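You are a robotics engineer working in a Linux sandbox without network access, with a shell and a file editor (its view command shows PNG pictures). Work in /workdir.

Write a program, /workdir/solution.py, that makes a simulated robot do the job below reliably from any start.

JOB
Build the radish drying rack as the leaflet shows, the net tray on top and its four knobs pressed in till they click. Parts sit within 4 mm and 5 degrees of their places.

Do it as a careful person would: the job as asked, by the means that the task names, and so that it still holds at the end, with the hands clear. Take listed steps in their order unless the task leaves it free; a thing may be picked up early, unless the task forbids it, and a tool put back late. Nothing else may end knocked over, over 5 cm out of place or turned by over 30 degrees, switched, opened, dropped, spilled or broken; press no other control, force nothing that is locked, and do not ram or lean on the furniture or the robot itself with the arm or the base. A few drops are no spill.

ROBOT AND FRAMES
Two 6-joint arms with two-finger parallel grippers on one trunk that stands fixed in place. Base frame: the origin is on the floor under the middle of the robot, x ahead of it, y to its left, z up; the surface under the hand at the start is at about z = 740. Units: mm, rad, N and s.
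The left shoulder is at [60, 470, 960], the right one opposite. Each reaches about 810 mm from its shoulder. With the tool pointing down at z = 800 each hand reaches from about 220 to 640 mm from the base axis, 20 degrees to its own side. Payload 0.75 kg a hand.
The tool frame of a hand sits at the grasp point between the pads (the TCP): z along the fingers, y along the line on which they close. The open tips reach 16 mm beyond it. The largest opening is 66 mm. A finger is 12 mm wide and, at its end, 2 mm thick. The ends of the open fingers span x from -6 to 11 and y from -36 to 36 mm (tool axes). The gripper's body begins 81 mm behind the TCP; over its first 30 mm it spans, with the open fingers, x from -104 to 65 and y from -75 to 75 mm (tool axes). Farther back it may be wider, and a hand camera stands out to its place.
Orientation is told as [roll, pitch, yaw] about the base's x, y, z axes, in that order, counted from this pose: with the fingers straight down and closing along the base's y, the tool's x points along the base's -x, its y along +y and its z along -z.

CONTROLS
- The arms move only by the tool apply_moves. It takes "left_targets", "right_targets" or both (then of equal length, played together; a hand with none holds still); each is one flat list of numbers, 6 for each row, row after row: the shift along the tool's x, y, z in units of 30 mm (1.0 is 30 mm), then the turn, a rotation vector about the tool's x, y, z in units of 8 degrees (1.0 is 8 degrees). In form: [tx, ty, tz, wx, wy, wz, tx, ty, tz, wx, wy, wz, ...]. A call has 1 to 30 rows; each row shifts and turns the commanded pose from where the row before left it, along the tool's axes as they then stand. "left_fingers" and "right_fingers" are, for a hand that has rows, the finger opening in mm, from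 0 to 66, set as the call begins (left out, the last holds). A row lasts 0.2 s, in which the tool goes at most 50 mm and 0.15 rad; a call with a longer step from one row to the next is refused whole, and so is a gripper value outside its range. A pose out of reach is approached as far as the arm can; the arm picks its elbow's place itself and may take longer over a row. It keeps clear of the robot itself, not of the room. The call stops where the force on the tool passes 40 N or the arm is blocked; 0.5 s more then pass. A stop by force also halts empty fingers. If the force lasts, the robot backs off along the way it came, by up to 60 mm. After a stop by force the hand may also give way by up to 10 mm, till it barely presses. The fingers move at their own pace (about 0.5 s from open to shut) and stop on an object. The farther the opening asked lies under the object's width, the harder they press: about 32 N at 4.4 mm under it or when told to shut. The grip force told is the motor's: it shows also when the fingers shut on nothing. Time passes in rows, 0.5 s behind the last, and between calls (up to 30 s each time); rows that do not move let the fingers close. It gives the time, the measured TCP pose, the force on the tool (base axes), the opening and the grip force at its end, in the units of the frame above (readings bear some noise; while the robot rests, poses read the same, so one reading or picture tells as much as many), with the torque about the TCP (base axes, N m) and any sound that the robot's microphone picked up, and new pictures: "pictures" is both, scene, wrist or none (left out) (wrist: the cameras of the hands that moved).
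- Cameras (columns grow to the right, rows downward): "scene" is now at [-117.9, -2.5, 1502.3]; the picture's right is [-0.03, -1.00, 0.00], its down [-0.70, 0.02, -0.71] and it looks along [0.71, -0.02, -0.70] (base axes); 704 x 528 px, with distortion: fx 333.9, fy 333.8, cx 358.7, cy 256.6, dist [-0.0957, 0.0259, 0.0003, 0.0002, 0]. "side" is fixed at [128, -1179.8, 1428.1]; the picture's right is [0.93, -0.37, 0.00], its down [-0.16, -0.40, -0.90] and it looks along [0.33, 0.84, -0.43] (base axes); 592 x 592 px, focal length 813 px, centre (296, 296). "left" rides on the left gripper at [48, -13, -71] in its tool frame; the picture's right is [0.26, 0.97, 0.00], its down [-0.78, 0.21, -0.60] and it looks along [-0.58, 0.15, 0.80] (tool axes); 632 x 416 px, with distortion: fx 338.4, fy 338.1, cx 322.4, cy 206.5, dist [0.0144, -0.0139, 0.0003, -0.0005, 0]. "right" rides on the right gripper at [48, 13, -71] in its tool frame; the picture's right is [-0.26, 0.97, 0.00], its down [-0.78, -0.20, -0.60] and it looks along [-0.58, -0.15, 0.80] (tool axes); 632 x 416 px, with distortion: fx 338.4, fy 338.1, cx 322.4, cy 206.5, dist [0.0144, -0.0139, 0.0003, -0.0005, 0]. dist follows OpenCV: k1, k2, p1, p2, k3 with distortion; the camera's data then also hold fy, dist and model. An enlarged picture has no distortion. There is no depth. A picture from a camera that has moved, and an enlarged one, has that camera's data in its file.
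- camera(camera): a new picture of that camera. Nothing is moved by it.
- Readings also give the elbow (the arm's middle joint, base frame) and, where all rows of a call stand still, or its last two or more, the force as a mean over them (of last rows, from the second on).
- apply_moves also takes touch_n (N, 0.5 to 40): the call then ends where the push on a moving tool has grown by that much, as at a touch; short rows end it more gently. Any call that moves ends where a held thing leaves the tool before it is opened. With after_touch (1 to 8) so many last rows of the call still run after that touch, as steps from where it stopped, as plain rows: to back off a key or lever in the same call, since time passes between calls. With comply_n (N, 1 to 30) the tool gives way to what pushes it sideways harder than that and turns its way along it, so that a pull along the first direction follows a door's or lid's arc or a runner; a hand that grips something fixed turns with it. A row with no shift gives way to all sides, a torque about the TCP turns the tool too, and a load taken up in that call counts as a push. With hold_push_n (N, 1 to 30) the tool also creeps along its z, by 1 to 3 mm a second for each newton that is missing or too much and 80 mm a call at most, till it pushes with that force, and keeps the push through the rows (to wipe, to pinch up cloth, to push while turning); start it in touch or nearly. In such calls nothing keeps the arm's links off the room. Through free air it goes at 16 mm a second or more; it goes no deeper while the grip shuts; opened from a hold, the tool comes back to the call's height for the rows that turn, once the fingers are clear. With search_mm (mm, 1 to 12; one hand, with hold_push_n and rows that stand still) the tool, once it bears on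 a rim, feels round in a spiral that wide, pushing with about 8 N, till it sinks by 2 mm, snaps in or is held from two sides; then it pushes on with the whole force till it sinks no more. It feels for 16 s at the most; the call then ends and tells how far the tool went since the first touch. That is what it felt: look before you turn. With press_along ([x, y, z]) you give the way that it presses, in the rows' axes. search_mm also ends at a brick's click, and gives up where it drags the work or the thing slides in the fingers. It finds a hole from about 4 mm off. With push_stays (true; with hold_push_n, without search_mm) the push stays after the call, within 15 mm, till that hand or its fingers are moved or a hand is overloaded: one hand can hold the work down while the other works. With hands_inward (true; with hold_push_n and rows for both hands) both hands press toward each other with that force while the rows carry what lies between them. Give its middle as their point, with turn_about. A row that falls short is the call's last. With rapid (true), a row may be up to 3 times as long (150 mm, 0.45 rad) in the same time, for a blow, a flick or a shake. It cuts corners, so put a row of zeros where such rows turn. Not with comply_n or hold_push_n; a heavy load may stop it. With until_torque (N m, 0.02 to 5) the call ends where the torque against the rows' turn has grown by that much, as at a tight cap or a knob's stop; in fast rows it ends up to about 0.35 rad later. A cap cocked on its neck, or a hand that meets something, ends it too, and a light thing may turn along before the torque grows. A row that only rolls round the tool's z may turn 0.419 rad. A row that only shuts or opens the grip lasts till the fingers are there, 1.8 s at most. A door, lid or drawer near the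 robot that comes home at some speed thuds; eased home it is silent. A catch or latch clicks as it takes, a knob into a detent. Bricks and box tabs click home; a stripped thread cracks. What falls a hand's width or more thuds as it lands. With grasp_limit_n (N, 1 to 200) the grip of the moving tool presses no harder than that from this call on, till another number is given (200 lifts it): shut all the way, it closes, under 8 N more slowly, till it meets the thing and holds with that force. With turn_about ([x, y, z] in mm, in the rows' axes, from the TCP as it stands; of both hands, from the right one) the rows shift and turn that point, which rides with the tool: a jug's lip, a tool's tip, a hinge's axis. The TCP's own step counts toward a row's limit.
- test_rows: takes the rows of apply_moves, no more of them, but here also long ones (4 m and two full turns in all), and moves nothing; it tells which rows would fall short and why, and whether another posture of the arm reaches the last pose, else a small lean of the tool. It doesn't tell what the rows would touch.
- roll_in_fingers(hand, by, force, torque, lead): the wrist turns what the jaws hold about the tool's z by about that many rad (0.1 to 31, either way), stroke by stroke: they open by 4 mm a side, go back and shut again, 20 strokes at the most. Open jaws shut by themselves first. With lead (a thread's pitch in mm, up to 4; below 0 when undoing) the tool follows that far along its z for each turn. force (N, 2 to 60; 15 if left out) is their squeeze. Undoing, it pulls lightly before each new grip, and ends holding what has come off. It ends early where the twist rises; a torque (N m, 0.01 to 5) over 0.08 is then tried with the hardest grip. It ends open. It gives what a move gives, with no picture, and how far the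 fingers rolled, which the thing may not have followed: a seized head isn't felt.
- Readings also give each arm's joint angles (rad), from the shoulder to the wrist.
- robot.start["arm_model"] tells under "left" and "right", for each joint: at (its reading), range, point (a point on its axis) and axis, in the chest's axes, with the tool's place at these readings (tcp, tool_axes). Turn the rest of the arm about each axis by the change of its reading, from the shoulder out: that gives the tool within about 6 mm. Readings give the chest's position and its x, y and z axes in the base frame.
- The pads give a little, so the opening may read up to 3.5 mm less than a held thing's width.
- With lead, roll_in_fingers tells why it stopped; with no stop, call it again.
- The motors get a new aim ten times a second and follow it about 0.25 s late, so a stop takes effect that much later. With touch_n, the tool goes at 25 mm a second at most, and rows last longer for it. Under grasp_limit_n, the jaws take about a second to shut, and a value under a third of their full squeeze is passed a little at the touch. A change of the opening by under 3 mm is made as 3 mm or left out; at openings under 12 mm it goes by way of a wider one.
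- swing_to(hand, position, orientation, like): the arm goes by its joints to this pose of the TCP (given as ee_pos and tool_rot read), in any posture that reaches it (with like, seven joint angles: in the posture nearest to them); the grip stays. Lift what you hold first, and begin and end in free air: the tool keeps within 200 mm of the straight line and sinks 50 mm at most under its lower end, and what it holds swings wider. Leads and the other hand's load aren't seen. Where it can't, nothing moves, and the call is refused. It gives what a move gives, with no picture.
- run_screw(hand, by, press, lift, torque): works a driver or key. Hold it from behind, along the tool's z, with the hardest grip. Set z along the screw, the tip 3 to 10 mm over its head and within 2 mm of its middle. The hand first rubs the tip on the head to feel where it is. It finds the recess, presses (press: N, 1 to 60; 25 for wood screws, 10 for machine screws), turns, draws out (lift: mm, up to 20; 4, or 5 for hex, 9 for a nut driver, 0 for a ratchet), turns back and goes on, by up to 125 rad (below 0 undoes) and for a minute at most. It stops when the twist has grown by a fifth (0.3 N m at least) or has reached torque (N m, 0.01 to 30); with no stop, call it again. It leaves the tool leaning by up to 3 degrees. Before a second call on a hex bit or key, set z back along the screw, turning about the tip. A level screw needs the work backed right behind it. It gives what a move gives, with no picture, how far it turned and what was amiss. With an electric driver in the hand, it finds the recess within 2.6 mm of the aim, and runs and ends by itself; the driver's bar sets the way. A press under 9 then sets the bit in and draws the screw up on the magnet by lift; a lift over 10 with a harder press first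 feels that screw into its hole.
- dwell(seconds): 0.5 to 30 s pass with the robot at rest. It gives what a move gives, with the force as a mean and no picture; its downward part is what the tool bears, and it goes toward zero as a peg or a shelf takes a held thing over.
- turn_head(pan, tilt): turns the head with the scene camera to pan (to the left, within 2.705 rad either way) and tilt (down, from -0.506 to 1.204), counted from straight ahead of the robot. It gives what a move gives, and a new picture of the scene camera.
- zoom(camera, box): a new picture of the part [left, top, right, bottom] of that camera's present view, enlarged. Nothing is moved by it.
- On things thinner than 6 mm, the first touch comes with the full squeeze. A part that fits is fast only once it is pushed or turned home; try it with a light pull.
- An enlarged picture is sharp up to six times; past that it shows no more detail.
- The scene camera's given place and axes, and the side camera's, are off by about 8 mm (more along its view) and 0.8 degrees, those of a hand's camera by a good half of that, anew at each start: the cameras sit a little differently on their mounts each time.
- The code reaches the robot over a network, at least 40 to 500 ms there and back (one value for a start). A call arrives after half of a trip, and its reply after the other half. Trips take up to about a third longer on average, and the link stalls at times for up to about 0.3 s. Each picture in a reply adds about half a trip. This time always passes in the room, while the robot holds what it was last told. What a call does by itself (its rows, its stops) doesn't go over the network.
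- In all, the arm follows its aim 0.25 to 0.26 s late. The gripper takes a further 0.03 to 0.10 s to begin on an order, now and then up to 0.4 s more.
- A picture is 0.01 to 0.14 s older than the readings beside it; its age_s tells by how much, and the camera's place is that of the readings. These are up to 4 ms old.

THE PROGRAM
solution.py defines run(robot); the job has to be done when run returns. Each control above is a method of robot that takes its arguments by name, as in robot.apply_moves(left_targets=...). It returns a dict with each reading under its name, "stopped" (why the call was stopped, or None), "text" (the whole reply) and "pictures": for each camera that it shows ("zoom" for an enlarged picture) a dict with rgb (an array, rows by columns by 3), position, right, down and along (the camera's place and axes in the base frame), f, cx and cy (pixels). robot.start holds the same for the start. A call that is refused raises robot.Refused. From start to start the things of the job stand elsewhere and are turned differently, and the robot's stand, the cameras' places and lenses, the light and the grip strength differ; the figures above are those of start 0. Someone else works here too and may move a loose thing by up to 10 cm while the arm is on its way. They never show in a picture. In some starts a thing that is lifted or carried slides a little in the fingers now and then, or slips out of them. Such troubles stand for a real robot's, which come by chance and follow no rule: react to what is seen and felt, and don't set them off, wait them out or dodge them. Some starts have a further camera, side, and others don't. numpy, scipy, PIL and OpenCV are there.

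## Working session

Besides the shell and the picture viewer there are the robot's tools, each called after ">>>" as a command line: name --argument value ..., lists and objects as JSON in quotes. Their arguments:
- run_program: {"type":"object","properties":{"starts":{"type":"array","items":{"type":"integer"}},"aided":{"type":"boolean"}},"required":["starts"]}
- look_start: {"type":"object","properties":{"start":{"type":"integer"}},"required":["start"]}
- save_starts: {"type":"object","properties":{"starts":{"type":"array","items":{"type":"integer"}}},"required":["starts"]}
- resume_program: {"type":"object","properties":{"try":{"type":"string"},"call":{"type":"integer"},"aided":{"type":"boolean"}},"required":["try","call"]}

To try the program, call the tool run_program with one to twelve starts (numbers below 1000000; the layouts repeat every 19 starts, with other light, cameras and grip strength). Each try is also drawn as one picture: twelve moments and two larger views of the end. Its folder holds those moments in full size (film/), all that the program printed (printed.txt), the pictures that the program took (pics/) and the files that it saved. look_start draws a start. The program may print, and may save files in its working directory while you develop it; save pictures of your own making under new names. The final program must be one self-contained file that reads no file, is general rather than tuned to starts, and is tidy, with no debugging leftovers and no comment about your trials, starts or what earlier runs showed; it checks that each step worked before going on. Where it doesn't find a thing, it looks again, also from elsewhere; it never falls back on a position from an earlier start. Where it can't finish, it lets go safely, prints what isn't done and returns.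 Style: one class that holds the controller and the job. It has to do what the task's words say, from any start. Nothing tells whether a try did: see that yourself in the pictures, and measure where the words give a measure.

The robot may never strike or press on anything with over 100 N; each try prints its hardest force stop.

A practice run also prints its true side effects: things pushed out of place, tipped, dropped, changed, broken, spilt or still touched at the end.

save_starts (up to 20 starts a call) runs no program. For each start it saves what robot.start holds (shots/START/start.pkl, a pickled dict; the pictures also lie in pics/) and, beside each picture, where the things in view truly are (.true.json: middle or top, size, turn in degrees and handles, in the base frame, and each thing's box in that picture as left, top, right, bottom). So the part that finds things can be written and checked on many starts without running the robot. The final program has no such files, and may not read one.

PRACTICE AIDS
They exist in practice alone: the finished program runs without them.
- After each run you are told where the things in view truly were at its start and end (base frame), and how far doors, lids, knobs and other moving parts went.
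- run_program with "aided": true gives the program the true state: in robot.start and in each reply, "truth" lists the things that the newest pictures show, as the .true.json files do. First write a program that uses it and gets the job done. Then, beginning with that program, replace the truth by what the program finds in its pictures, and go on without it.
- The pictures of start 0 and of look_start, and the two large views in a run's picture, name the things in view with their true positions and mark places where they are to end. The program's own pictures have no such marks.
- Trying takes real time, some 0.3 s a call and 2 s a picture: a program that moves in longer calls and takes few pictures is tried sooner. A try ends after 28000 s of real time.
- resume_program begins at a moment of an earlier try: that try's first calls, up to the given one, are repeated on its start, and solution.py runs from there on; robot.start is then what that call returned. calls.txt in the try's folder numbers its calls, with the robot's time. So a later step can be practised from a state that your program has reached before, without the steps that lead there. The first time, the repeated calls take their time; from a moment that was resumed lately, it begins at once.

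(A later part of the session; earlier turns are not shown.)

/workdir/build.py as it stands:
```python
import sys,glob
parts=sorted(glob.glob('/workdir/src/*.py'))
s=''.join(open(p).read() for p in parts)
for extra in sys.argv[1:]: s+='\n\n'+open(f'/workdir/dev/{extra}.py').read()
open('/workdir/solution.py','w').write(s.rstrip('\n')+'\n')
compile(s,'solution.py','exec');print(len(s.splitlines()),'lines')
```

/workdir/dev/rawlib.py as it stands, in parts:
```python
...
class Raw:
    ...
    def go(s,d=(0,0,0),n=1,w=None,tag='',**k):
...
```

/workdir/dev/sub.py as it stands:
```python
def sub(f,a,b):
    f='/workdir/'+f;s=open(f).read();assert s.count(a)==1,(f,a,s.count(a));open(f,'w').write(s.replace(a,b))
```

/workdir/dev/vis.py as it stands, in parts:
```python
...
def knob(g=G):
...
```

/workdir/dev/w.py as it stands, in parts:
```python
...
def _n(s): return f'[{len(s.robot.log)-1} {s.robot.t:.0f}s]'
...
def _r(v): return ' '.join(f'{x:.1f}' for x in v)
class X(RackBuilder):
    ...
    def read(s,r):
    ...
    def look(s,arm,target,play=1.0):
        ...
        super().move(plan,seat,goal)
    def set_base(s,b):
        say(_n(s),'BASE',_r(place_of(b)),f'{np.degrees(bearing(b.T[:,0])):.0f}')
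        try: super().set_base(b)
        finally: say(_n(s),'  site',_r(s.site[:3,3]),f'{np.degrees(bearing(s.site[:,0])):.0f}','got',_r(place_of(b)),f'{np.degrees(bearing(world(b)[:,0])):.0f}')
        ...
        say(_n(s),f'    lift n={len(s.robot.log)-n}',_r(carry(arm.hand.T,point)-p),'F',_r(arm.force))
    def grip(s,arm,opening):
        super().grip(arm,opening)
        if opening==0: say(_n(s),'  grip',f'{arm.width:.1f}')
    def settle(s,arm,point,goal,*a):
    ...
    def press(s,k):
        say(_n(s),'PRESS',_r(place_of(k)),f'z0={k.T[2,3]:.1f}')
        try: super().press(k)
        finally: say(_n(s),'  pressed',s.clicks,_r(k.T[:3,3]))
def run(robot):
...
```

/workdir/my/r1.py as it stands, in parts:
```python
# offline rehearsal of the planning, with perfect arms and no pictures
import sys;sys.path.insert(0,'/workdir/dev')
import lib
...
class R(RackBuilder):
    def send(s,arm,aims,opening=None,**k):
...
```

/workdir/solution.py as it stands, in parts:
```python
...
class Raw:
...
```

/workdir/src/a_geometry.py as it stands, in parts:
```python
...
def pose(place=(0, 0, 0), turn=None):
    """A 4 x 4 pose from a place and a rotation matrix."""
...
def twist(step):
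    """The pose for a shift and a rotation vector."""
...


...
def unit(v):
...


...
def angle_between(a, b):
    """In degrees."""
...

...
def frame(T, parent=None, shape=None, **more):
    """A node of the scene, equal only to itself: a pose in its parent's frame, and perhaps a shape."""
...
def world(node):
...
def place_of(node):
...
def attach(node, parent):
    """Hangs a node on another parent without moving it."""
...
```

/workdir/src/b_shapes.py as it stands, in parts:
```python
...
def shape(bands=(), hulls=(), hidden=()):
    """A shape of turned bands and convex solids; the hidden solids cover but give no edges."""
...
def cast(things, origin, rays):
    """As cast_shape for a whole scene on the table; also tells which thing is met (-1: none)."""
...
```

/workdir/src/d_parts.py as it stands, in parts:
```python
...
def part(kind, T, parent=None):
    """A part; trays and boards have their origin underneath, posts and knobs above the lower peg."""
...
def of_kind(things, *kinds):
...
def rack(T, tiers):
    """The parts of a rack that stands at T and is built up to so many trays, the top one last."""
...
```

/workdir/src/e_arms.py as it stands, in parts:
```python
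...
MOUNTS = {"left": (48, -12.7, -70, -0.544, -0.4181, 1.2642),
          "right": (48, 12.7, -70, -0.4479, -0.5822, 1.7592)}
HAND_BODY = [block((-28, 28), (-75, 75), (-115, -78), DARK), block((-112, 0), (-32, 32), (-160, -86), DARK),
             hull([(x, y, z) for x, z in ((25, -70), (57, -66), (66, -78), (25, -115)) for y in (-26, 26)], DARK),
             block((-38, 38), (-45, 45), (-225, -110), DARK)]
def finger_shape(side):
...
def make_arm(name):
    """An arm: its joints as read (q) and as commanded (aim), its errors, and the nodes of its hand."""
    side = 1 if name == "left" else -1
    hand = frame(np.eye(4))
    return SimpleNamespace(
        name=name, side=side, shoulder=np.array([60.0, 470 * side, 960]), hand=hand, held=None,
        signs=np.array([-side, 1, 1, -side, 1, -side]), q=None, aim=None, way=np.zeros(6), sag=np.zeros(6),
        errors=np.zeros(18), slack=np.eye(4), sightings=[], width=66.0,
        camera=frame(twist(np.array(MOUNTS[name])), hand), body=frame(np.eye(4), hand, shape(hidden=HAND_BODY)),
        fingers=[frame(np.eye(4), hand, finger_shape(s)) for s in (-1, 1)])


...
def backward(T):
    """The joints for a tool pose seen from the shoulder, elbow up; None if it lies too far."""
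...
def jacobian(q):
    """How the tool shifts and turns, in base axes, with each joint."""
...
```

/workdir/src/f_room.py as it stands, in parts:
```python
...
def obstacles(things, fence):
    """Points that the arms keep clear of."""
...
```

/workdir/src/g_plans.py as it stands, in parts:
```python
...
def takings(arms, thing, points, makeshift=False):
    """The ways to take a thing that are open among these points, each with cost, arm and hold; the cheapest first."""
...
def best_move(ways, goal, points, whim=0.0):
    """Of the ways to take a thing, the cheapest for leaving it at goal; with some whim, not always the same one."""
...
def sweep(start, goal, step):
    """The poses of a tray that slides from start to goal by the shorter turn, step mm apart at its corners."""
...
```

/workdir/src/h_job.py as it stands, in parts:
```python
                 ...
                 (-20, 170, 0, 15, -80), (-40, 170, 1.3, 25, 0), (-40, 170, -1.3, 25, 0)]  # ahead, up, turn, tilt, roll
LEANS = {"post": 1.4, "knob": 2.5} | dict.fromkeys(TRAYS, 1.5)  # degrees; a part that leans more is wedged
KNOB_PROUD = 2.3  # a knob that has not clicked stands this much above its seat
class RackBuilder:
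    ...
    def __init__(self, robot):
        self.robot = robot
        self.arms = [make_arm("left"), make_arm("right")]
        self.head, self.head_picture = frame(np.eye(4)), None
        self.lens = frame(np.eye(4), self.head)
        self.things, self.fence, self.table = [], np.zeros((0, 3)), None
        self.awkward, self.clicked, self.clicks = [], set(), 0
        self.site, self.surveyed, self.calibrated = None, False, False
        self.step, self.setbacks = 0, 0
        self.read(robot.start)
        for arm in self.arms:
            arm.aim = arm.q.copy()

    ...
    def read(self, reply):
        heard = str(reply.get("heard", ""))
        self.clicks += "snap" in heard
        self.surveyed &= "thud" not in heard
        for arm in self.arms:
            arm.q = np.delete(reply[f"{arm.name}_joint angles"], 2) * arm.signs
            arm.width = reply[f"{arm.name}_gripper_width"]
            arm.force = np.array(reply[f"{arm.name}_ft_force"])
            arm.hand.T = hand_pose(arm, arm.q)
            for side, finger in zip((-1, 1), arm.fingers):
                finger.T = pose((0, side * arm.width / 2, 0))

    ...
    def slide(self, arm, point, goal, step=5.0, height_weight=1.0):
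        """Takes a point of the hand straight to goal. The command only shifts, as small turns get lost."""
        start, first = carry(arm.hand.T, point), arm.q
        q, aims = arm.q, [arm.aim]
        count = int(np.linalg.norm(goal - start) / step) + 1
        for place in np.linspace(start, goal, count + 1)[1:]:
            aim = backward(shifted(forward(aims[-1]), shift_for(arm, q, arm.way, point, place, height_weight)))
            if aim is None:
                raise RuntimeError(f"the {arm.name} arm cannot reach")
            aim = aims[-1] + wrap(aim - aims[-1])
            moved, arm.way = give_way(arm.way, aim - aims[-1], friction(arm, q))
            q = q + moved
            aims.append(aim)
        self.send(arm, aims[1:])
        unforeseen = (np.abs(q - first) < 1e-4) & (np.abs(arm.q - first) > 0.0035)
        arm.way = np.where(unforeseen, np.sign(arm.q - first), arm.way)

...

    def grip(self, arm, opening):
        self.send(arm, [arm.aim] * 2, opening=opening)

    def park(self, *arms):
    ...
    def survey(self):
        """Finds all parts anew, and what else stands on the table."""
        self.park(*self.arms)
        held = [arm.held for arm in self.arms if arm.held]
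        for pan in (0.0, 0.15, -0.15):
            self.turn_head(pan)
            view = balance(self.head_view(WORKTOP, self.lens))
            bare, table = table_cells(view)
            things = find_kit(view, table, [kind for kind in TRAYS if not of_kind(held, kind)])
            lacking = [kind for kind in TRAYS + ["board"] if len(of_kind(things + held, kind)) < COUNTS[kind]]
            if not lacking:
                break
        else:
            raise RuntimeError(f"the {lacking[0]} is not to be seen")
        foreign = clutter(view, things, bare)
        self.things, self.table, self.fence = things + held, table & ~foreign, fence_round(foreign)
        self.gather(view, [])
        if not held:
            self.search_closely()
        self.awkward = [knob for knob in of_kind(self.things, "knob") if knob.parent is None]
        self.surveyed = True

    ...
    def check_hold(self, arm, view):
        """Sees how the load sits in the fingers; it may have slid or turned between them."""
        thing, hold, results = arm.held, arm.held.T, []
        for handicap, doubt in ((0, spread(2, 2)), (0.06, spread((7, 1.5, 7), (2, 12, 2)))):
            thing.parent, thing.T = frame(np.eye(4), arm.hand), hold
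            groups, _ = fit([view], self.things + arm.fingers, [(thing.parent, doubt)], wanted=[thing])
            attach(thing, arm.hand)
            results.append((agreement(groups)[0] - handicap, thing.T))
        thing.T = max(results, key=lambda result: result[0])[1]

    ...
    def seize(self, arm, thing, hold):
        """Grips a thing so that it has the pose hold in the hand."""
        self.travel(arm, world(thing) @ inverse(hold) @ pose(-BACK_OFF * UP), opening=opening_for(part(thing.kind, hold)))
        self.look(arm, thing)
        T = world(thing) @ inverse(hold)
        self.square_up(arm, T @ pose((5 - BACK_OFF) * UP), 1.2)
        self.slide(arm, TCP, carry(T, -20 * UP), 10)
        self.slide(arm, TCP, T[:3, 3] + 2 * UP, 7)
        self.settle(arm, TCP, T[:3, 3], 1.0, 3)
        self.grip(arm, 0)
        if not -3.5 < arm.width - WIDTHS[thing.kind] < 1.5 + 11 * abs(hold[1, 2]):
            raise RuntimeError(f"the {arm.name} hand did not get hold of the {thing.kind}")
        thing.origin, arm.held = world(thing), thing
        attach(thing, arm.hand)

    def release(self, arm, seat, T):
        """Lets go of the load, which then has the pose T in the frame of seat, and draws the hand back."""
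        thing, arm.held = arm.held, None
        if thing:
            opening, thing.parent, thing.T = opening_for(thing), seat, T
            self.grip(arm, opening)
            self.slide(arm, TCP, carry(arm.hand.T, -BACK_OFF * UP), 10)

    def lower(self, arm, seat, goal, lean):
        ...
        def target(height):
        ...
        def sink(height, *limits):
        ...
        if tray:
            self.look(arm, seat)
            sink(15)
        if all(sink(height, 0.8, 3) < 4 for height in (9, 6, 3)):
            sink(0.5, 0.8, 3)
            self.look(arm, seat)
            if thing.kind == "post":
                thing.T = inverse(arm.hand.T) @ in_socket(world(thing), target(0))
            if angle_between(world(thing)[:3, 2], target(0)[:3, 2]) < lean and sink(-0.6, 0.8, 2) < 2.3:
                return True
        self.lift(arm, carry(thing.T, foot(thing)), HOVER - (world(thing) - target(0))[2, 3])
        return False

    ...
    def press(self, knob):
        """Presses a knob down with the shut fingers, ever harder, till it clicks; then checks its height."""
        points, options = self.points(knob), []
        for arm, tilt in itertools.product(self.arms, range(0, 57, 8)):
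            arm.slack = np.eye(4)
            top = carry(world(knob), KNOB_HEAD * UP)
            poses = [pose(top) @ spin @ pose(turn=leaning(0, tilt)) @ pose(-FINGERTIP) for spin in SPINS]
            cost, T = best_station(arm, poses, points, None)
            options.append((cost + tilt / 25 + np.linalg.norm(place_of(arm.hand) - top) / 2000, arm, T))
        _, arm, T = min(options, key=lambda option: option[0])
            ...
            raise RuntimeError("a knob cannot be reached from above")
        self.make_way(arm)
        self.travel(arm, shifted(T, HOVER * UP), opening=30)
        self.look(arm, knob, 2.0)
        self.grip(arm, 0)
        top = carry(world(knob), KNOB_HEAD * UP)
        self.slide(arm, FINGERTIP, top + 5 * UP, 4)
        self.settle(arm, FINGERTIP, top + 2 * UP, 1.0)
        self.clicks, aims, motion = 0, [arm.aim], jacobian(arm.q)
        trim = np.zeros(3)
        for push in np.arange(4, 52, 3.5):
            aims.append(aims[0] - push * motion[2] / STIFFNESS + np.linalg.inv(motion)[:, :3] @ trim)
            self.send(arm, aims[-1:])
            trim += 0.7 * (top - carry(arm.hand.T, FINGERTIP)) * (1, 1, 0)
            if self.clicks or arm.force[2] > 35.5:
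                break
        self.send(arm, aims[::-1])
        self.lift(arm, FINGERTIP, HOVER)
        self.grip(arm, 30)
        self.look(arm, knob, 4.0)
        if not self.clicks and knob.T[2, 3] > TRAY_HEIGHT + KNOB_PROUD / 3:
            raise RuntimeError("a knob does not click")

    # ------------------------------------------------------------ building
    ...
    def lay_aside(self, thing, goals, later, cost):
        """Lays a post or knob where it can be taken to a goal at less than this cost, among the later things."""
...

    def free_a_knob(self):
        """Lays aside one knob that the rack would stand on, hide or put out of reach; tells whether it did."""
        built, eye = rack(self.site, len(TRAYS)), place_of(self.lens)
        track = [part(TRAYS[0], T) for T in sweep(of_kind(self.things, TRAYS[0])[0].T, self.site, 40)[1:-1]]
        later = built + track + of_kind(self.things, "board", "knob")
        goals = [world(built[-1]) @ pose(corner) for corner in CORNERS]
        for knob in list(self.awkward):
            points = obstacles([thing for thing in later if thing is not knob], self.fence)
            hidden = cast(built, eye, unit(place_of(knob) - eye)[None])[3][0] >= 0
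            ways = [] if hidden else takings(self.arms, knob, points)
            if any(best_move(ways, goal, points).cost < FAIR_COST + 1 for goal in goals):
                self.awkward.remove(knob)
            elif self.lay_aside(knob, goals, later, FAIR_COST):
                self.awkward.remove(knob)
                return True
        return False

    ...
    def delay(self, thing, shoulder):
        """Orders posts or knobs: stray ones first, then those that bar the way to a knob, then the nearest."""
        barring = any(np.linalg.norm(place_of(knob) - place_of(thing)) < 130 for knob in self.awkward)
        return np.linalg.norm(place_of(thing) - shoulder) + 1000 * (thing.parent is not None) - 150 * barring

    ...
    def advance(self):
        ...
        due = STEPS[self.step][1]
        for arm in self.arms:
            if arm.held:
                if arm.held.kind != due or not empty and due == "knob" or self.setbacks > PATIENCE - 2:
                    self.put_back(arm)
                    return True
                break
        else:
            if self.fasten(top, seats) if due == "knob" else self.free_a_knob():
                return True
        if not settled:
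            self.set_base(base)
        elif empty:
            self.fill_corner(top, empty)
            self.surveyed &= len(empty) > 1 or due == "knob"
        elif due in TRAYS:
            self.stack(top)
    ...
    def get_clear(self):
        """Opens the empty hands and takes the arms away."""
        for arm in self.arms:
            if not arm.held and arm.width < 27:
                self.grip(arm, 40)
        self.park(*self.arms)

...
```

```bash
cd /workdir && for d in runs/02[7-9]* runs/03[01]*; do echo "$d"; cat $d/printed.txt | cut -c1-130; tail -8 $d/solution.py | grep -v "^ *s\.\|def go\|row=\|if w is"; done; sed -n '/^\[29[0-9] /,/^\[320 /p' runs/026_start38/dbg.txt | cut -c1-170 | tail -16
```

```text
runs/027_start38
start [477.0, -45.7, 815.9] [  2.7 -15.6  40.3] F [0.9, -0.8, -0.5] w 17.4 33.0 
(0, 0, 0) 38 [476.1, -45.9, 815.9] [  2.7 -15.3  40.2] F [0.4, 0.8, -0.7] w 38.4 0.1 thud
(0, 0, 0) None [476.1, -45.7, 816.2] [  2.7 -15.3  40.2] F [0.7, -0.7, -0.6] w 38.4 0.1 
        r,h=s.r,s.h;print(tag,r[h+'_ee_pos'],np.degrees(r[h+'_tool_rot']).round(1),'F',r[h+'_ft_force'],'w',r[h+'_gripper_width'],r[h+'_gripper_force'],r.get('heard') or '')
    def R(s): return Rotation.from_euler('xyz',s.r[s.h+'_tool_rot']).as_matrix()@np.diag([-1,1,-1])
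def run(robot):
    a=Raw(robot,'right');a.go(n=2,w=38);a.go(n=10)
runs/028_start38
start [477.0, -45.7, 815.9] [  2.7 -15.6  40.3] F [0.9, -0.8, -0.5] w 17.4 33.0 
(0, 0, -1.5) None [476.9, -45.7, 816.0] [  2.7 -15.5  40.3] F [1.6, 1.4, 0.0] w 17.4 32.9 
(0, 0, -1.5) None [476.8, -45.7, 815.9] [  2.7 -15.5  40.3] F [1.8, 0.5, 0.1] w 17.4 32.9 
(0, 0, -1.5) None [476.9, -45.6, 815.9] [  2.7 -15.6  40.3] F [0.0, 0.4, 0.7] w 17.4 32.9 
(0, 0, -1.5) None [476.9, -45.5, 815.9] [  2.7 -15.6  40.3] F [-1.1, -1.6, 3.9] w 17.4 32.9 
(0, 0, 0) 38 [477.3, -44.7, 816.2] [  2.7 -15.8  40.2] F [0.1, -0.2, 0.6] w 38.4 0.1 thud, thud
(0, 0, 0) None [477.1, -44.8, 815.8] [  2.7 -15.8  40.2] F [0.5, -0.6, 0.4] w 38.4 0.1 
def run(robot):
    a=Raw(robot,'right')
    for _ in range(4): a.go((0,0,-1.5))
    a.go(n=2,w=38);a.go(n=10)
runs/029_start38
start [477.0, -45.7, 815.9] [  2.7 -15.6  40.3] F [0.9, -0.8, -0.5] w 17.4 33.0 
limit 12 [476.5, -45.9, 816.0] [  2.7 -15.4  40.2] F [0.2, 0.3, -1.4] w 18.0 14.0 
limit 6 [476.3, -46.0, 816.2] [  2.6 -15.2  40.3] F [1.8, 1.7, -1.3] w 18.3 7.3 
limit 3 [476.5, -45.8, 816.2] [  2.8 -15.3  40.1] F [1.5, 1.0, 0.2] w 18.3 4.3 
limit 1.5 [476.5, -45.9, 816.2] [  2.6 -15.3  40.3] F [0.8, 0.1, -0.8] w 18.6 3.7 
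limit 1 [476.5, -45.9, 816.2] [  2.6 -15.3  40.3] F [1.1, 1.1, -0.1] w 18.6 3.8 
(0, 0, 0) 22 [476.1, -45.2, 816.4] [  2.6 -15.4  40.4] F [1.1, 0.5, -0.5] w 22.2 0.1 thud
(0, 0, 0) 38 [477.1, -43.3, 822.4] [  3.2 -16.   40.2] F [1.4, 0.6, 1.3] w 37.5 0.1 
(0, 0, 0) None [476.9, -43.4, 821.9] [  3.2 -16.   40.2] F [-0.1, 0.0, 0.8] w 37.5 0.1 
def run(robot):
    a=Raw(robot,'right')
    for f in (12,6,3,1.5,1): a.go(n=3,w=0,grasp_limit_n=f,tag=f'limit {f}',pictures='wrist')
    a.go(n=2,w=22,pictures='wrist');a.go(n=2,w=38,pictures='wrist');a.go(n=10)
runs/030_start38
start [477.0, -45.7, 815.9] [  2.7 -15.6  40.3] F [0.9, -0.8, -0.5] w 17.4 33.0 
(3, 2.5, 0) None [477.6, -44.7, 819.7] [  2.6 -15.4  40.3] F [-4.3, -4.5, -0.6] w 17.4 32.7 
   open [478.5, -43.5, 821.6] [  2.7 -15.6  40.3] F [-3.4, -3.7, 0.2] w 38.4 0.1 thud, thud
(0, 0, 0) None [479.0, -43.3, 822.2] [  2.7 -15.6  40.3] F [-3.3, -3.4, -0.4] w 38.4 0.1 
def run(robot):
    a=Raw(robot,'right')
    for d in ((3,2.5,0),(2,1.5,0),(-4,-3,0),(-3,-2,0),(3,-3,0),(-5,5,0),(0,0,3),(0,0,3)):
        a.go(d);a.go(n=2,w=38,tag='   open')
        if a.r.get('heard'): break
        a.go(n=2,w=0,tag='   shut')
    a.go(n=5)
runs/031_start38
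start [477.0, -45.7, 815.9] [  2.7 -15.6  40.3] F [0.9, -0.8, -0.5] w 17.4 33.0 
(0, 0, -2) None [476.9, -45.7, 815.9] [  2.7 -15.5  40.3] F [1.6, 1.4, 0.0] w 17.4 32.9 
(0, 0, -2) None [476.8, -45.5, 816.0] [  2.7 -15.6  40.3] F [1.4, 0.2, 0.1] w 17.4 32.9 
(0, 0, -2) None [477.0, -45.4, 815.9] [  2.7 -15.6  40.3] F [-0.1, -0.4, 1.1] w 17.4 32.9 
(0, 0, -2) None [477.5, -45.0, 816.2] [  2.7 -15.8  40.3] F [-0.3, -1.0, 2.0] w 17.4 32.6 
(0, 0, -2) None [478.3, -44.3, 815.9] [  2.7 -16.2  40.3] F [-0.4, -1.0, 4.2] w 17.4 32.5 
(0, 0, -2) None [479.0, -43.9, 815.8] [  2.7 -16.4  40.3] F [-0.7, -2.2, 5.9] w 17.4 33.0 
(0, 0, -2) None [479.5, -43.5, 815.7] [  2.7 -16.6  40.2] F [-1.0, -2.5, 6.9] w 17.4 33.1 
(0, 0, -2) None [479.9, -43.1, 815.8] [  2.7 -16.8  40.2] F [-1.5, -2.6, 9.2] w 17.4 32.9 
(0, 0, -2) None [480.1, -42.9, 815.7] [  2.7 -16.9  40.2] F [-2.7, -4.5, 10.9] w 17.4 32.8 
(0, 0, 0) None [480.2, -42.9, 815.7] [  2.7 -16.9  40.2] F [-4.3, -4.2, 11.3] w 17.4 33.3 
(0, 0, 0) 38 [477.3, -43.5, 805.5] [  2.7 -15.9  40.2] F [-1.5, -1.8, 0.7] w 38.4 0.1 
(0, 0, 0) None [477.2, -43.4, 805.1] [  2.7 -15.9  40.2] F [-1.5, -0.5, 0.3] w 38.4 0.1 
def run(robot):
    a=Raw(robot,'right')
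    for _ in range(12):
        a.go((0,0,-2))
        if a.r['right_ft_force'][2]>10: break
    a.go(pictures='wrist')
    a.go(n=2,w=38,pictures='wrist');a.go(n=10)
[296 498s]     settle z=60.4 n=5 off 0.7 -0.5 0.5 F -0.7 -0.6 -0.2
[297 499s]   grip 17.4
[301 504s]   look r drip tray rel -2.9 -1.4 1.0 moved -2.8 -1.6 -0.0 a=0.80/86 all=0.80/86  hold 0.2 -0.3 0.1 -0.5 -0.1 0.1 a=0.71/133
[301 504s]     square n=0 off -0.5 0.0 0.1
[305 508s]     settle z=35.0 n=3 off 0.2 -0.5 0.9 F -3.7 -3.3 0.5
[308 511s]     settle z=29.0 n=3 off 0.3 -0.3 -0.1 F -2.4 -2.6 0.7
[311 513s]     settle z=26.0 n=3 off 1.7 1.2 0.5 F 1.3 2.5 0.0
[312 514s]     settle z=23.0 n=1 off -0.3 0.0 -0.1 F 3.0 2.8 0.4
[314 516s]     settle z=20.5 n=2 off -0.5 -0.1 0.0 F 1.0 1.9 0.6
[315 516s]   look r drip tray rel -1.0 -1.6 -0.1 moved -0.9 -1.6 -0.0 a=0.80/90 all=0.80/90  hold -0.4 -0.0 -0.0 0.5 0.3 -0.2 a=0.59/150
[317 518s]     settle z=19.7 n=2 off 0.4 -0.7 0.0 F 0.6 0.6 -0.2
[317 518s]   lower True 0.3 -0.6 -0.3 -0.6 0.5 0.4
[318 520s] HEARD thud
[320 522s] HEARD thud
```

```bash
cd /workdir && cat > dev/e1.py <<'E'
def run(robot):
    r=Raw(robot,'right')
    r.go(n=2,w=0,grasp_limit_n=3,tag='lim3',pictures='wrist')
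    for _ in range(8):
        r.go((0,0,-2.5))
        if r.r['right_ee_pos'][2]<812: break
    r.go(pictures='wrist')
    r.go(n=2,w=37.6,pictures='wrist')
    r.go(n=6)
E
cat dev/rawlib.py dev/e1.py > solution.py
```

```text
(no output)
```

>>> resume_program --try "026_start38" --call 317

```text
start 38: the program ran to its end; ended at 530 s after 12 calls; force stops 0; side effects: none; picture: runs/036_start38/film.png
truly, at the start (base frame, mm): drip tray middle [574.0, 85.0, 756.0], turned -15.0 degrees; slatted tray middle [491.0, 512.0, 756.0], turned 179.0 degrees; net tray middle [468.0, -359.0, 756.0], turned 138.0 degrees; bamboo post middle [538.0, 327.0, 785.0], turned -77.0 degrees; bamboo post middle [500.0, -123.0, 785.0], turned -81.0 degrees; bamboo post middle [585.0, 338.0, 785.0], turned -77.0 degrees; bamboo post middle [548.0, -116.0, 785.0], turned -81.0 degrees; bamboo post middle [632.0, 348.0, 785.0], turned -77.0 degrees; bamboo post middle [595.0, -109.0, 785.0], turned -81.0 degrees; bamboo post middle [678.0, 359.0, 785.0], turned -77.0 degrees; bamboo post middle [643.0, -101.0, 785.0], turned -81.0 degrees; corner knob middle [376.0, 154.0, 752.0], turned 60.0 degrees; corner knob middle [396.0, 19.0, 752.0], turned -104.0 degrees; corner knob middle [388.0, 70.0, 752.0], turned -1.0 degrees; corner knob middle [313.0, -167.0, 752.0], turned -12.0 degrees; peg board middle [524.0, -119.0, 748.0], turned -81.0 degrees
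truly, at the end (base frame, mm): drip tray middle [474.0, 89.0, 756.0], turned -122.0 degrees; slatted tray middle [491.0, 512.0, 756.0], turned 179.0 degrees; net tray middle [468.0, -359.0, 756.0], turned 138.0 degrees; bamboo post middle [590.0, 147.0, 801.0], turned -92.0 degrees; bamboo post middle [474.0, -40.0, 801.0], turned -77.0 degrees; bamboo post middle [475.0, 218.0, 801.0], turned -80.0 degrees; bamboo post middle [546.0, -117.0, 785.0], turned -81.0 degrees; bamboo post middle [628.0, 350.0, 785.0], turned -77.0 degrees; bamboo post middle [593.0, -109.0, 785.0], turned -81.0 degrees; bamboo post middle [675.0, 360.0, 785.0], turned -77.0 degrees; bamboo post middle [641.0, -101.0, 785.0], turned -80.0 degrees; corner knob middle [345.0, 214.0, 752.0], turned 79.0 degrees; corner knob middle [302.0, -70.0, 752.0], turned -91.0 degrees; corner knob middle [301.0, 136.0, 752.0], turned -90.0 degrees; corner knob middle [313.0, -167.0, 752.0], turned -12.0 degrees; peg board middle [522.0, -121.0, 748.0], turned -81.0 degrees
start [477.0, -45.7, 815.9] [  2.7 -15.6  40.3] F [0.9, -0.8, -0.5] w 17.4 33.0 
lim3 [476.2, -46.0, 816.1] [  2.6 -15.2  40.3] F [2.5, 2.6, -0.3] w 18.6 3.7 
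(0, 0, -2.5) None [476.4, -45.8, 816.1] [  2.7 -15.3  40.2] F [0.9, -1.2, 0.0] w 18.6 3.7 
(0, 0, -2.5) None [477.5, -44.7, 816.7] [  2.7 -15.8  40.1] F [1.0, 0.5, -0.2] w 18.6 3.7 
(0, 0, -2.5) None [478.2, -44.2, 816.2] [  2.7 -16.1  40.1] F [0.6, -0.5, 1.5] w 18.6 3.6 
(0, 0, -2.5) None [478.5, -43.9, 815.6] [  2.7 -16.3  40.1] F [0.2, -0.2, 5.0] w 18.6 4.4 
(0, 0, -2.5) None [479.0, -43.4, 815.2] [  2.7 -16.5  40.1] F [-0.9, -2.7, 4.0] w 18.6 4.5 
(0, 0, -2.5) None [479.6, -43.0, 814.5] [  2.7 -16.8  40.1] F [-0.8, -1.0, 4.3] w 18.6 4.5 
(0, 0, -2.5) None [479.8, -43.1, 812.9] [  2.7 -16.8  40.1] F [-0.2, -1.5, 4.8] w 18.6 4.5 
(0, 0, -2.5) None [480.1, -43.0, 810.0] [  2.7 -16.8  40.1] F [-0.3, -0.6, 5.2] w 18.6 4.7 
(0, 0, 0) None [479.8, -43.0, 808.5] [  2.7 -16.7  40.1] F [-0.3, -0.3, 3.8] w 18.3 3.9 
(0, 0, 0) 37.6 [478.3, -43.0, 805.0] [  2.9 -16.4  40.3] F [-0.1, -0.3, 0.5] w 37.5 0.2 
(0, 0, 0) None [478.2, -43.0, 804.8] [  2.9 -16.3  40.3] F [0.5, -0.9, 1.1] w 37.5 0.1
```

```bash
cd /workdir && grep -n "HEARD\|PRESS\|pressed" runs/033_start65/dbg.txt | cut -c1-100; cat > my/ed1.py <<'E'
import sys;sys.path.insert(0,'/workdir/dev')
from sub import sub
J='src/h_job.py'
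sub(J,'''        self.clicks += "snap" in heard
''','''        self.snapped |= "snap" in heard
''')
sub(J,'''            arm.q = np.delete(reply[f"{arm.name}_joint angles"], 2) * arm.signs
''','''            turn = Rotation.from_euler("xyz", reply[f"{arm.name}_tool_rot"]).as_matrix() @ TOOL_DOWN
            arm.q = backward(pose(reply[f"{arm.name}_ee_pos"] - arm.shoulder, turn))
''')
sub(J,'''self.awkward, self.clicked, self.clicks = [], set(), 0''','''self.awkward, self.clicked, self.snapped = [], set(), False''')
sub('src/e_arms.py','''        signs=np.array([-side, 1, 1, -side, 1, -side]), q=None, aim=None, way=np.zeros(6), sag=np.zeros(6),
        errors=np.zeros(18), slack=np.eye(4), sightings=[], width=66.0,
        camera=frame(twist(np.array(MOUNTS[name])), hand), body=frame(np.eye(4), hand, shape(hidden=HAND_BODY)),
        fingers=[frame(np.eye(4), hand, finger_shape(s)) for s in (-1, 1)])''','''        q=None, aim=None, way=np.zeros(6), sag=np.zeros(6), width=66.0, force=np.zeros(3),
        errors=np.zeros(18), slack=np.eye(4), sightings=[], camera=frame(twist(np.array(MOUNTS[name])), hand),
        body=frame(np.eye(4), hand, shape(hidden=HAND_BODY), kind="hand"),
        fingers=[frame(np.eye(4), hand, finger_shape(s), kind="finger") for s in (-1, 1)])''')
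sub(J,"(np.abs(arm.q - first) > 0.0035)","(np.abs(arm.q - first) > 0.002)")
sub(J,'''    def grip(self, arm, opening):
        self.send(arm, [arm.aim] * 2, opening=opening)
''','''    def spread_fingers(self, arm, opening):
        self.send(arm, [arm.aim] * 2, opening=opening)

    def grip(self, arm, force=FULL_GRIP):
        self.send(arm, [arm.aim] * 2, opening=0, grasp_limit_n=force)
''')
sub(J,'''        self.grip(arm, 0)
        if not -3.5''','''        self.grip(arm)
        if not -3.5''')
sub(J,'''        thing.origin, arm.held = world(thing), thing
''','''        thing.origin, arm.held, self.snapped = world(thing), thing, False
''')
sub(J,"            self.grip(arm, opening)\n","            self.spread_fingers(arm, opening)\n")
sub(J,"                self.grip(arm, 40)\n","                self.spread_fingers(arm, 40)\n")
sub(J,'''            if angle_between(world(thing)[:3, 2], target(0)[:3, 2]) < lean and sink(-0.6, 0.8, 2) < 2.3:
                return True
''','''            if angle_between(world(thing)[:3, 2], target(0)[:3, 2]) < lean:
                if not tray:  # in a light grip the part rights itself; let go while wedged, it would jump out
                    self.grip(arm, LIGHT_GRIP)
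                if thing.kind == "post":
                    sink(-STROKE, 1.5, 4)
                    return True
                if sink(-0.6, 0.8, 2) < 2.3:
                    return True
                self.grip(arm)
''')
sub(J,'''LEANS = {"post": 1.4, "knob": 2.5}''','''FULL_GRIP, LIGHT_GRIP = 200, 3  # N
STROKE = 4.5  # the fingers slide this far down a seated post
LEANS = {"post": 2.0, "knob": 2.5}''')
sub(J,'''till it clicks; then checks its height."""''','''till it clicks."""''')
sub(J,'''        self.grip(arm, 0)
        top = carry''','''        self.grip(arm)
        top = carry''')
sub(J,'''        self.clicks, aims, motion = 0, [arm.aim], jacobian(arm.q)
        trim = np.zeros(3)
''','''        aims, motion, trim = [arm.aim], jacobian(arm.q), np.zeros(3)
''')
sub(J,"if self.clicks or arm.force[2]","if self.snapped or arm.force[2]")
sub(J,'''        self.grip(arm, 30)
        self.look(arm, knob, 4.0)
        if not self.clicks and knob.T[2, 3] > TRAY_HEIGHT + KNOB_PROUD / 3:
            raise RuntimeError("a knob does not click")
''','''        if not self.snapped:
            raise RuntimeError("a knob does not click")
        self.snapped = False
''')
sub(J,'''        self.awkward = [knob for knob in of_kind(self.things, "knob") if knob.parent is None]
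''','''        self.awkward = [thing for thing in of_kind(self.things, "post", "knob") if thing.parent is None]
''')
old=open('/workdir/'+J).read();a=old.index('    def free_a_knob');b=old.index('    def set_base')
sub(J,old[a:b],'''    def clear_site(self):
        """Lays aside one knob or stray post that the rack would cover, hide or put out of reach; tells if it did."""
        base, eye = of_kind(self.things, TRAYS[0])[0], place_of(self.lens)
        track = [part(TRAYS[0], T) for T in sweep(base.T, self.site, 40)[1:-1]]
        for thing in list(self.awkward):
            built = rack(self.site, len(TRAYS) - (thing.kind == "post"))
            later = built + track + of_kind(self.things, "board", "knob")
            goals = [world(built[-1]) @ pose(corner) for corner in CORNERS]
            points = obstacles([other for other in later if other is not thing], self.fence)
            hidden = cast(built, eye, unit(place_of(thing) - eye)[None])[3][0] >= 0
            ways = [] if hidden else takings(self.arms, thing, points)
            if any(best_move(ways, goal, points).cost < FAIR_COST + 1 for goal in goals):
                self.awkward.remove(thing)
            elif self.lay_aside(thing, goals, later, FAIR_COST):
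                return True
        return False

''')
sub(J,"else self.free_a_knob()","else self.clear_site()")
sub(J,'''        attach(thing, arm.hand)

    def release''','''        self.awkward = [other for other in self.awkward if other is not thing]
        attach(thing, arm.hand)

    def release''')
sub(J,'''        barring = any(np.linalg.norm(place_of(knob) - place_of(thing)) < 130 for knob in self.awkward)''','''        barring = any(np.linalg.norm(place_of(other) - place_of(thing)) < 130 for other in self.awkward)''')
sub('dev/w.py','''    def grip(s,arm,opening):
        super().grip(arm,opening)
        if opening==0: say(_n(s),'  grip',f'{arm.width:.1f}')''','''    def grip(s,arm,*f):
        super().grip(arm,*f)
        if not f: say(_n(s),'  grip',f'{arm.width:.1f}')''')
sub('dev/w.py',"say(_n(s),'  pressed',s.clicks,_r(k.T[:3,3]))","say(_n(s),'  pressed',f'F {max(r[a.name+\"_ft_force\"][2] for _,_,r in s.robot.log[-9:] if \"t\" in r and \"left_ft_force\" in r for a in s.arms):.1f}')")
E
python my/ed1.py && python build.py dbg w && grep -n "signs\|clicks" src/*.py dev/*.py my/r1.py | head; cat my/r1.py
```

```text
240:[472 806s] PRESS 531.8 181.9 953.7 z0=33.6
244:[487 829s] HEARD snap
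247:[493 838s]   pressed 1 -110.5 67.5 33.6
267:[521 890s] PRESS 394.6 179.2 954.5 z0=34.1
271:[530 907s] HEARD snap
274:[536 915s]   pressed 1 -110.2 -68.0 33.7
294:[576 988s] PRESS 538.0 -39.2 954.4 z0=34.1
298:[590 1010s] HEARD snap
301:[597 1020s]   pressed 1 111.0 66.5 33.5
321:[630 1072s] PRESS 402.3 -42.9 953.7 z0=33.6
325:[643 1094s] HEARD snap
328:[649 1102s]   pressed 1 110.2 -68.7 33.6
2045 lines
src/h_job.py:422:        """Presses a knob down with the shut fingers, ever harder, till it clicks."""
dev/d1.py:12:    r=log[0][2];signs={'left':np.array([-1,1,1,-1,1,-1]),'right':np.array([1,1,1,1,1,1])}
dev/d1.py:13:    Q=lambda r,h: np.delete(r[h+'_joint angles'],2)*signs[h]
dev/d1.py:14:    cmd={h:forward(Q(r,h)) for h in signs};prev={h:Q(r,h) for h in signs}
dev/d1.py:18:        for h in signs:
dev/d3.py:12:    r=log[0][2];signs={'left':np.array([-1,1,1,-1,1,-1]),'right':np.array([1,1,1,1,1,1])}
dev/d3.py:13:    Q=lambda r,h: np.delete(r[h+'_joint angles'],2)*signs[h]
dev/d3.py:14:    cmd={h:forward(Q(r,h)) for h in signs};prev={h:Q(r,h) for h in signs}
dev/d3.py:18:        for h in signs:
dev/j1.py:5:    J=lambda r:np.delete(r[h+'_joint angles'],2)*a.signs
# offline rehearsal of the planning, with perfect arms and no pictures
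import sys;sys.path.insert(0,'/workdir/dev')
import lib
from lib import *
lib.aim_for=lambda arm,q:q
class Fake:
    Refused=KeyboardInterrupt
    def __init__(s,r): s.start=r
class R(RackBuilder):
    def send(s,arm,aims,opening=None,**k):
        arm.aim=arm.q=aims[-1].copy();arm.hand.T=hand_pose(arm,arm.q);s.rows+=len(aims)
        if opening is not None: arm.width=opening or (WIDTHS[s.cur.kind]-1)
    def slide(s,arm,point,goal,*a):
        s.send(arm,[s.reach(arm,shifted(arm.hand.T,goal-carry(arm.hand.T,point)))])
    def look(s,*a): s.clicks+=1
    def calibrate(s):
        s.park(*s.arms);s.calibrated=True
        for arm in s.arms:
            tray=min(of_kind(s.things,*TRAYS),key=lambda t:np.linalg.norm(place_of(t)-arm.shoulder));n=0
            heading = bearing(place_of(tray) - arm.shoulder);near = max(0.0, np.linalg.norm((place_of(tray) - arm.shoulder)[:2]) - 500)
            for ahead,height,turn,tilt,roll in TRAY_LOOKOUTS: n+=s.visit(arm,pose(place_of(tray)+about_z(heading)@(ahead-near,0,height),leaning(heading+turn,tilt,roll)))
            s.out.append(f'cal{n}');s.park(arm)
    def survey(s):
        s.park(*s.arms);s.awkward=[k for k in of_kind(s.things,'knob') if k.parent is None];s.surveyed=True
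    def move(s,plan,seat,goal):
        if plan.cost==np.inf: return super().move(plan,seat,goal)
        s.cur=plan.thing;tag=plan.thing.kind[0]+('' if seat else '@%.0f,%.0f'%tuple(goal[:2,3]))
        T=best_leaving(plan.arm,plan.thing.kind,plan.hold,world(frame(goal,seat)),s.points(plan.thing))[1];L=part(plan.thing.kind,plan.hold)
        M=[shoulder_load(joints_for(plan.arm,X),L)/1000 for X in (world(plan.thing)@inverse(plan.hold),T)]
        s.out.append(f'{tag}:{plan.arm.name[0].upper()}{plan.cost:.1f}'+(f'({M[0]:.1f}>{M[1]:.1f})' if max(M)>13.3 else ''))
        try: super().move(plan,seat,goal)
        except RuntimeError as e: s.out.append(f'!!{e}');raise
    def seize(s,arm,t,h):
        s.cur=t
        if t.kind==TRAYS[0]: s.out.append('d%.0f,%.0f,%.0f>%.0f,%.0f,%.0f:'%(*t.T[:2,3],np.degrees(bearing(t.T[:,0]))%180,*s.site[:2,3],np.degrees(bearing(s.site[:,0]))%180)+arm.name[0])
        super().seize(arm,t,h)
    def press(s,k):
        try: super().press(k)
        except RuntimeError as e: s.out.append(f'!!{e}');raise
for n in map(int,sys.argv[1:]):
    d=glob.glob(f'/workdir/runs/02[23]_start{19+n%19}')[0];b=R(Fake(pickle.load(open(d+'/log.pkl','rb'))[0][2]))
    st=pickle.load(open(d+'/state.pkl','rb'));st.pop('unchecked');b.__dict__.update(st);b.out=[];b.rows=0;t0=time.time()
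    tt=of_kind(shot(n%19)[1],'knob');off=np.mean([place_of(k) for k in of_kind(b.things,'knob')],0)-np.mean([place_of(k) for k in tt],0)
    for a in b.arms: a.errors[6:8]=off[:2];a.hand.T=hand_pose(a,a.q)
    if n>=19:
        rng=np.random.default_rng(n)
        for _ in range(300):
            t=rng.choice([t for t in b.things if t.parent is None and t.kind!='board']);T=t.T;a=rng.uniform(0,7);t.T=shifted(pose(T[:3,3],about_z(rng.uniform(-.3,.3))@T[:3,:3]),rng.uniform(40,100)*np.array([np.cos(a),np.sin(a),0]))
            P=skins([t]);c=((P[:,:2]-PLAN[0,0])/4).astype(int).clip(0,np.array(b.table.shape)-1)
            if KDTree(b.points(t)[:,:2]).query(P[:,:2])[0].min()>15 and b.table[c[:,0],c[:,1]].all() and min(np.linalg.norm(place_of(t)-a.shoulder) for a in b.arms)<740: b.out.append(f'moved {t.kind} {place_of(t)[:2].round()}');break
            t.T=T
    b.work();print(n,f'{time.time()-t0:.0f}s',b.rows,*b.out,flush=True)
    pickle.dump((b.things,b.fence,b.arms),open(f'/tmp/end{n}.pkl','wb'))
    im=np.full((800,1600,3),255,np.uint8);im[np.kron(b.table,np.ones((4,4)))[:790,:1600].nonzero()]=230
    for P,c in ((b.fence,(255,0,0)),(skins(b.things),(0,0,0))):
        for p in P: cv2.circle(im,(int(p[1]+800),int(p[0]-170)),1,c,-1)
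    cv2.imwrite(f'/workdir/my/plan_{n}.png',cv2.resize(im[::-1,::-1],None,fx=.5,fy=.5,interpolation=cv2.INTER_AREA))
```

```bash
cd /workdir && python - <<'E'
import sys;sys.path.insert(0,'dev')
from sub import sub
sub('my/r1.py','s.clicks+=1','s.snapped=True')
sub('my/r1.py',"s.awkward=[k for k in of_kind(s.things,'knob') if k.parent is None]","s.awkward=[k for k in of_kind(s.things,'knob','post') if k.parent is None]")
sub('my/r1.py',"st.pop('unchecked');","st.pop('unchecked');st.pop('clicks',0);")
E
(OMP_NUM_THREADS=1 nohup timeout 1500 python my/r1.py $(seq 0 18) > /tmp/reh.txt 2>&1 &); sleep 45; cat /tmp/reh.txt
```

```text
The rack is built and its four knobs have clicked.
0 19s 1926 cal7 cal7 d562,88,165>520,85,75:l k@290,120:L3.1 p:L1.2 p:L0.8 p:R1.3 p:R0.9 s:L0.9 p:L1.1 p:L0.9 p:R1.8 p:R2.1 n:R3.4(11.0>13.5) k:L3.2 k:L2.7 k:R2.8 k:L3.1
The rack is built and its four knobs have clicked.
1 18s 1896 cal7 cal6 d594,-52,73>560,-80,105:r k@370,-160:R0.8 p:L1.9 p:L1.0 p:R1.5 p:R0.8 s:L5.8(13.1>14.1) p:L1.9 p:L1.4 p:R1.9 p:R1.4 n:R1.8 k:L3.5 k:R3.1 k:R3.5 k:R2.7
```

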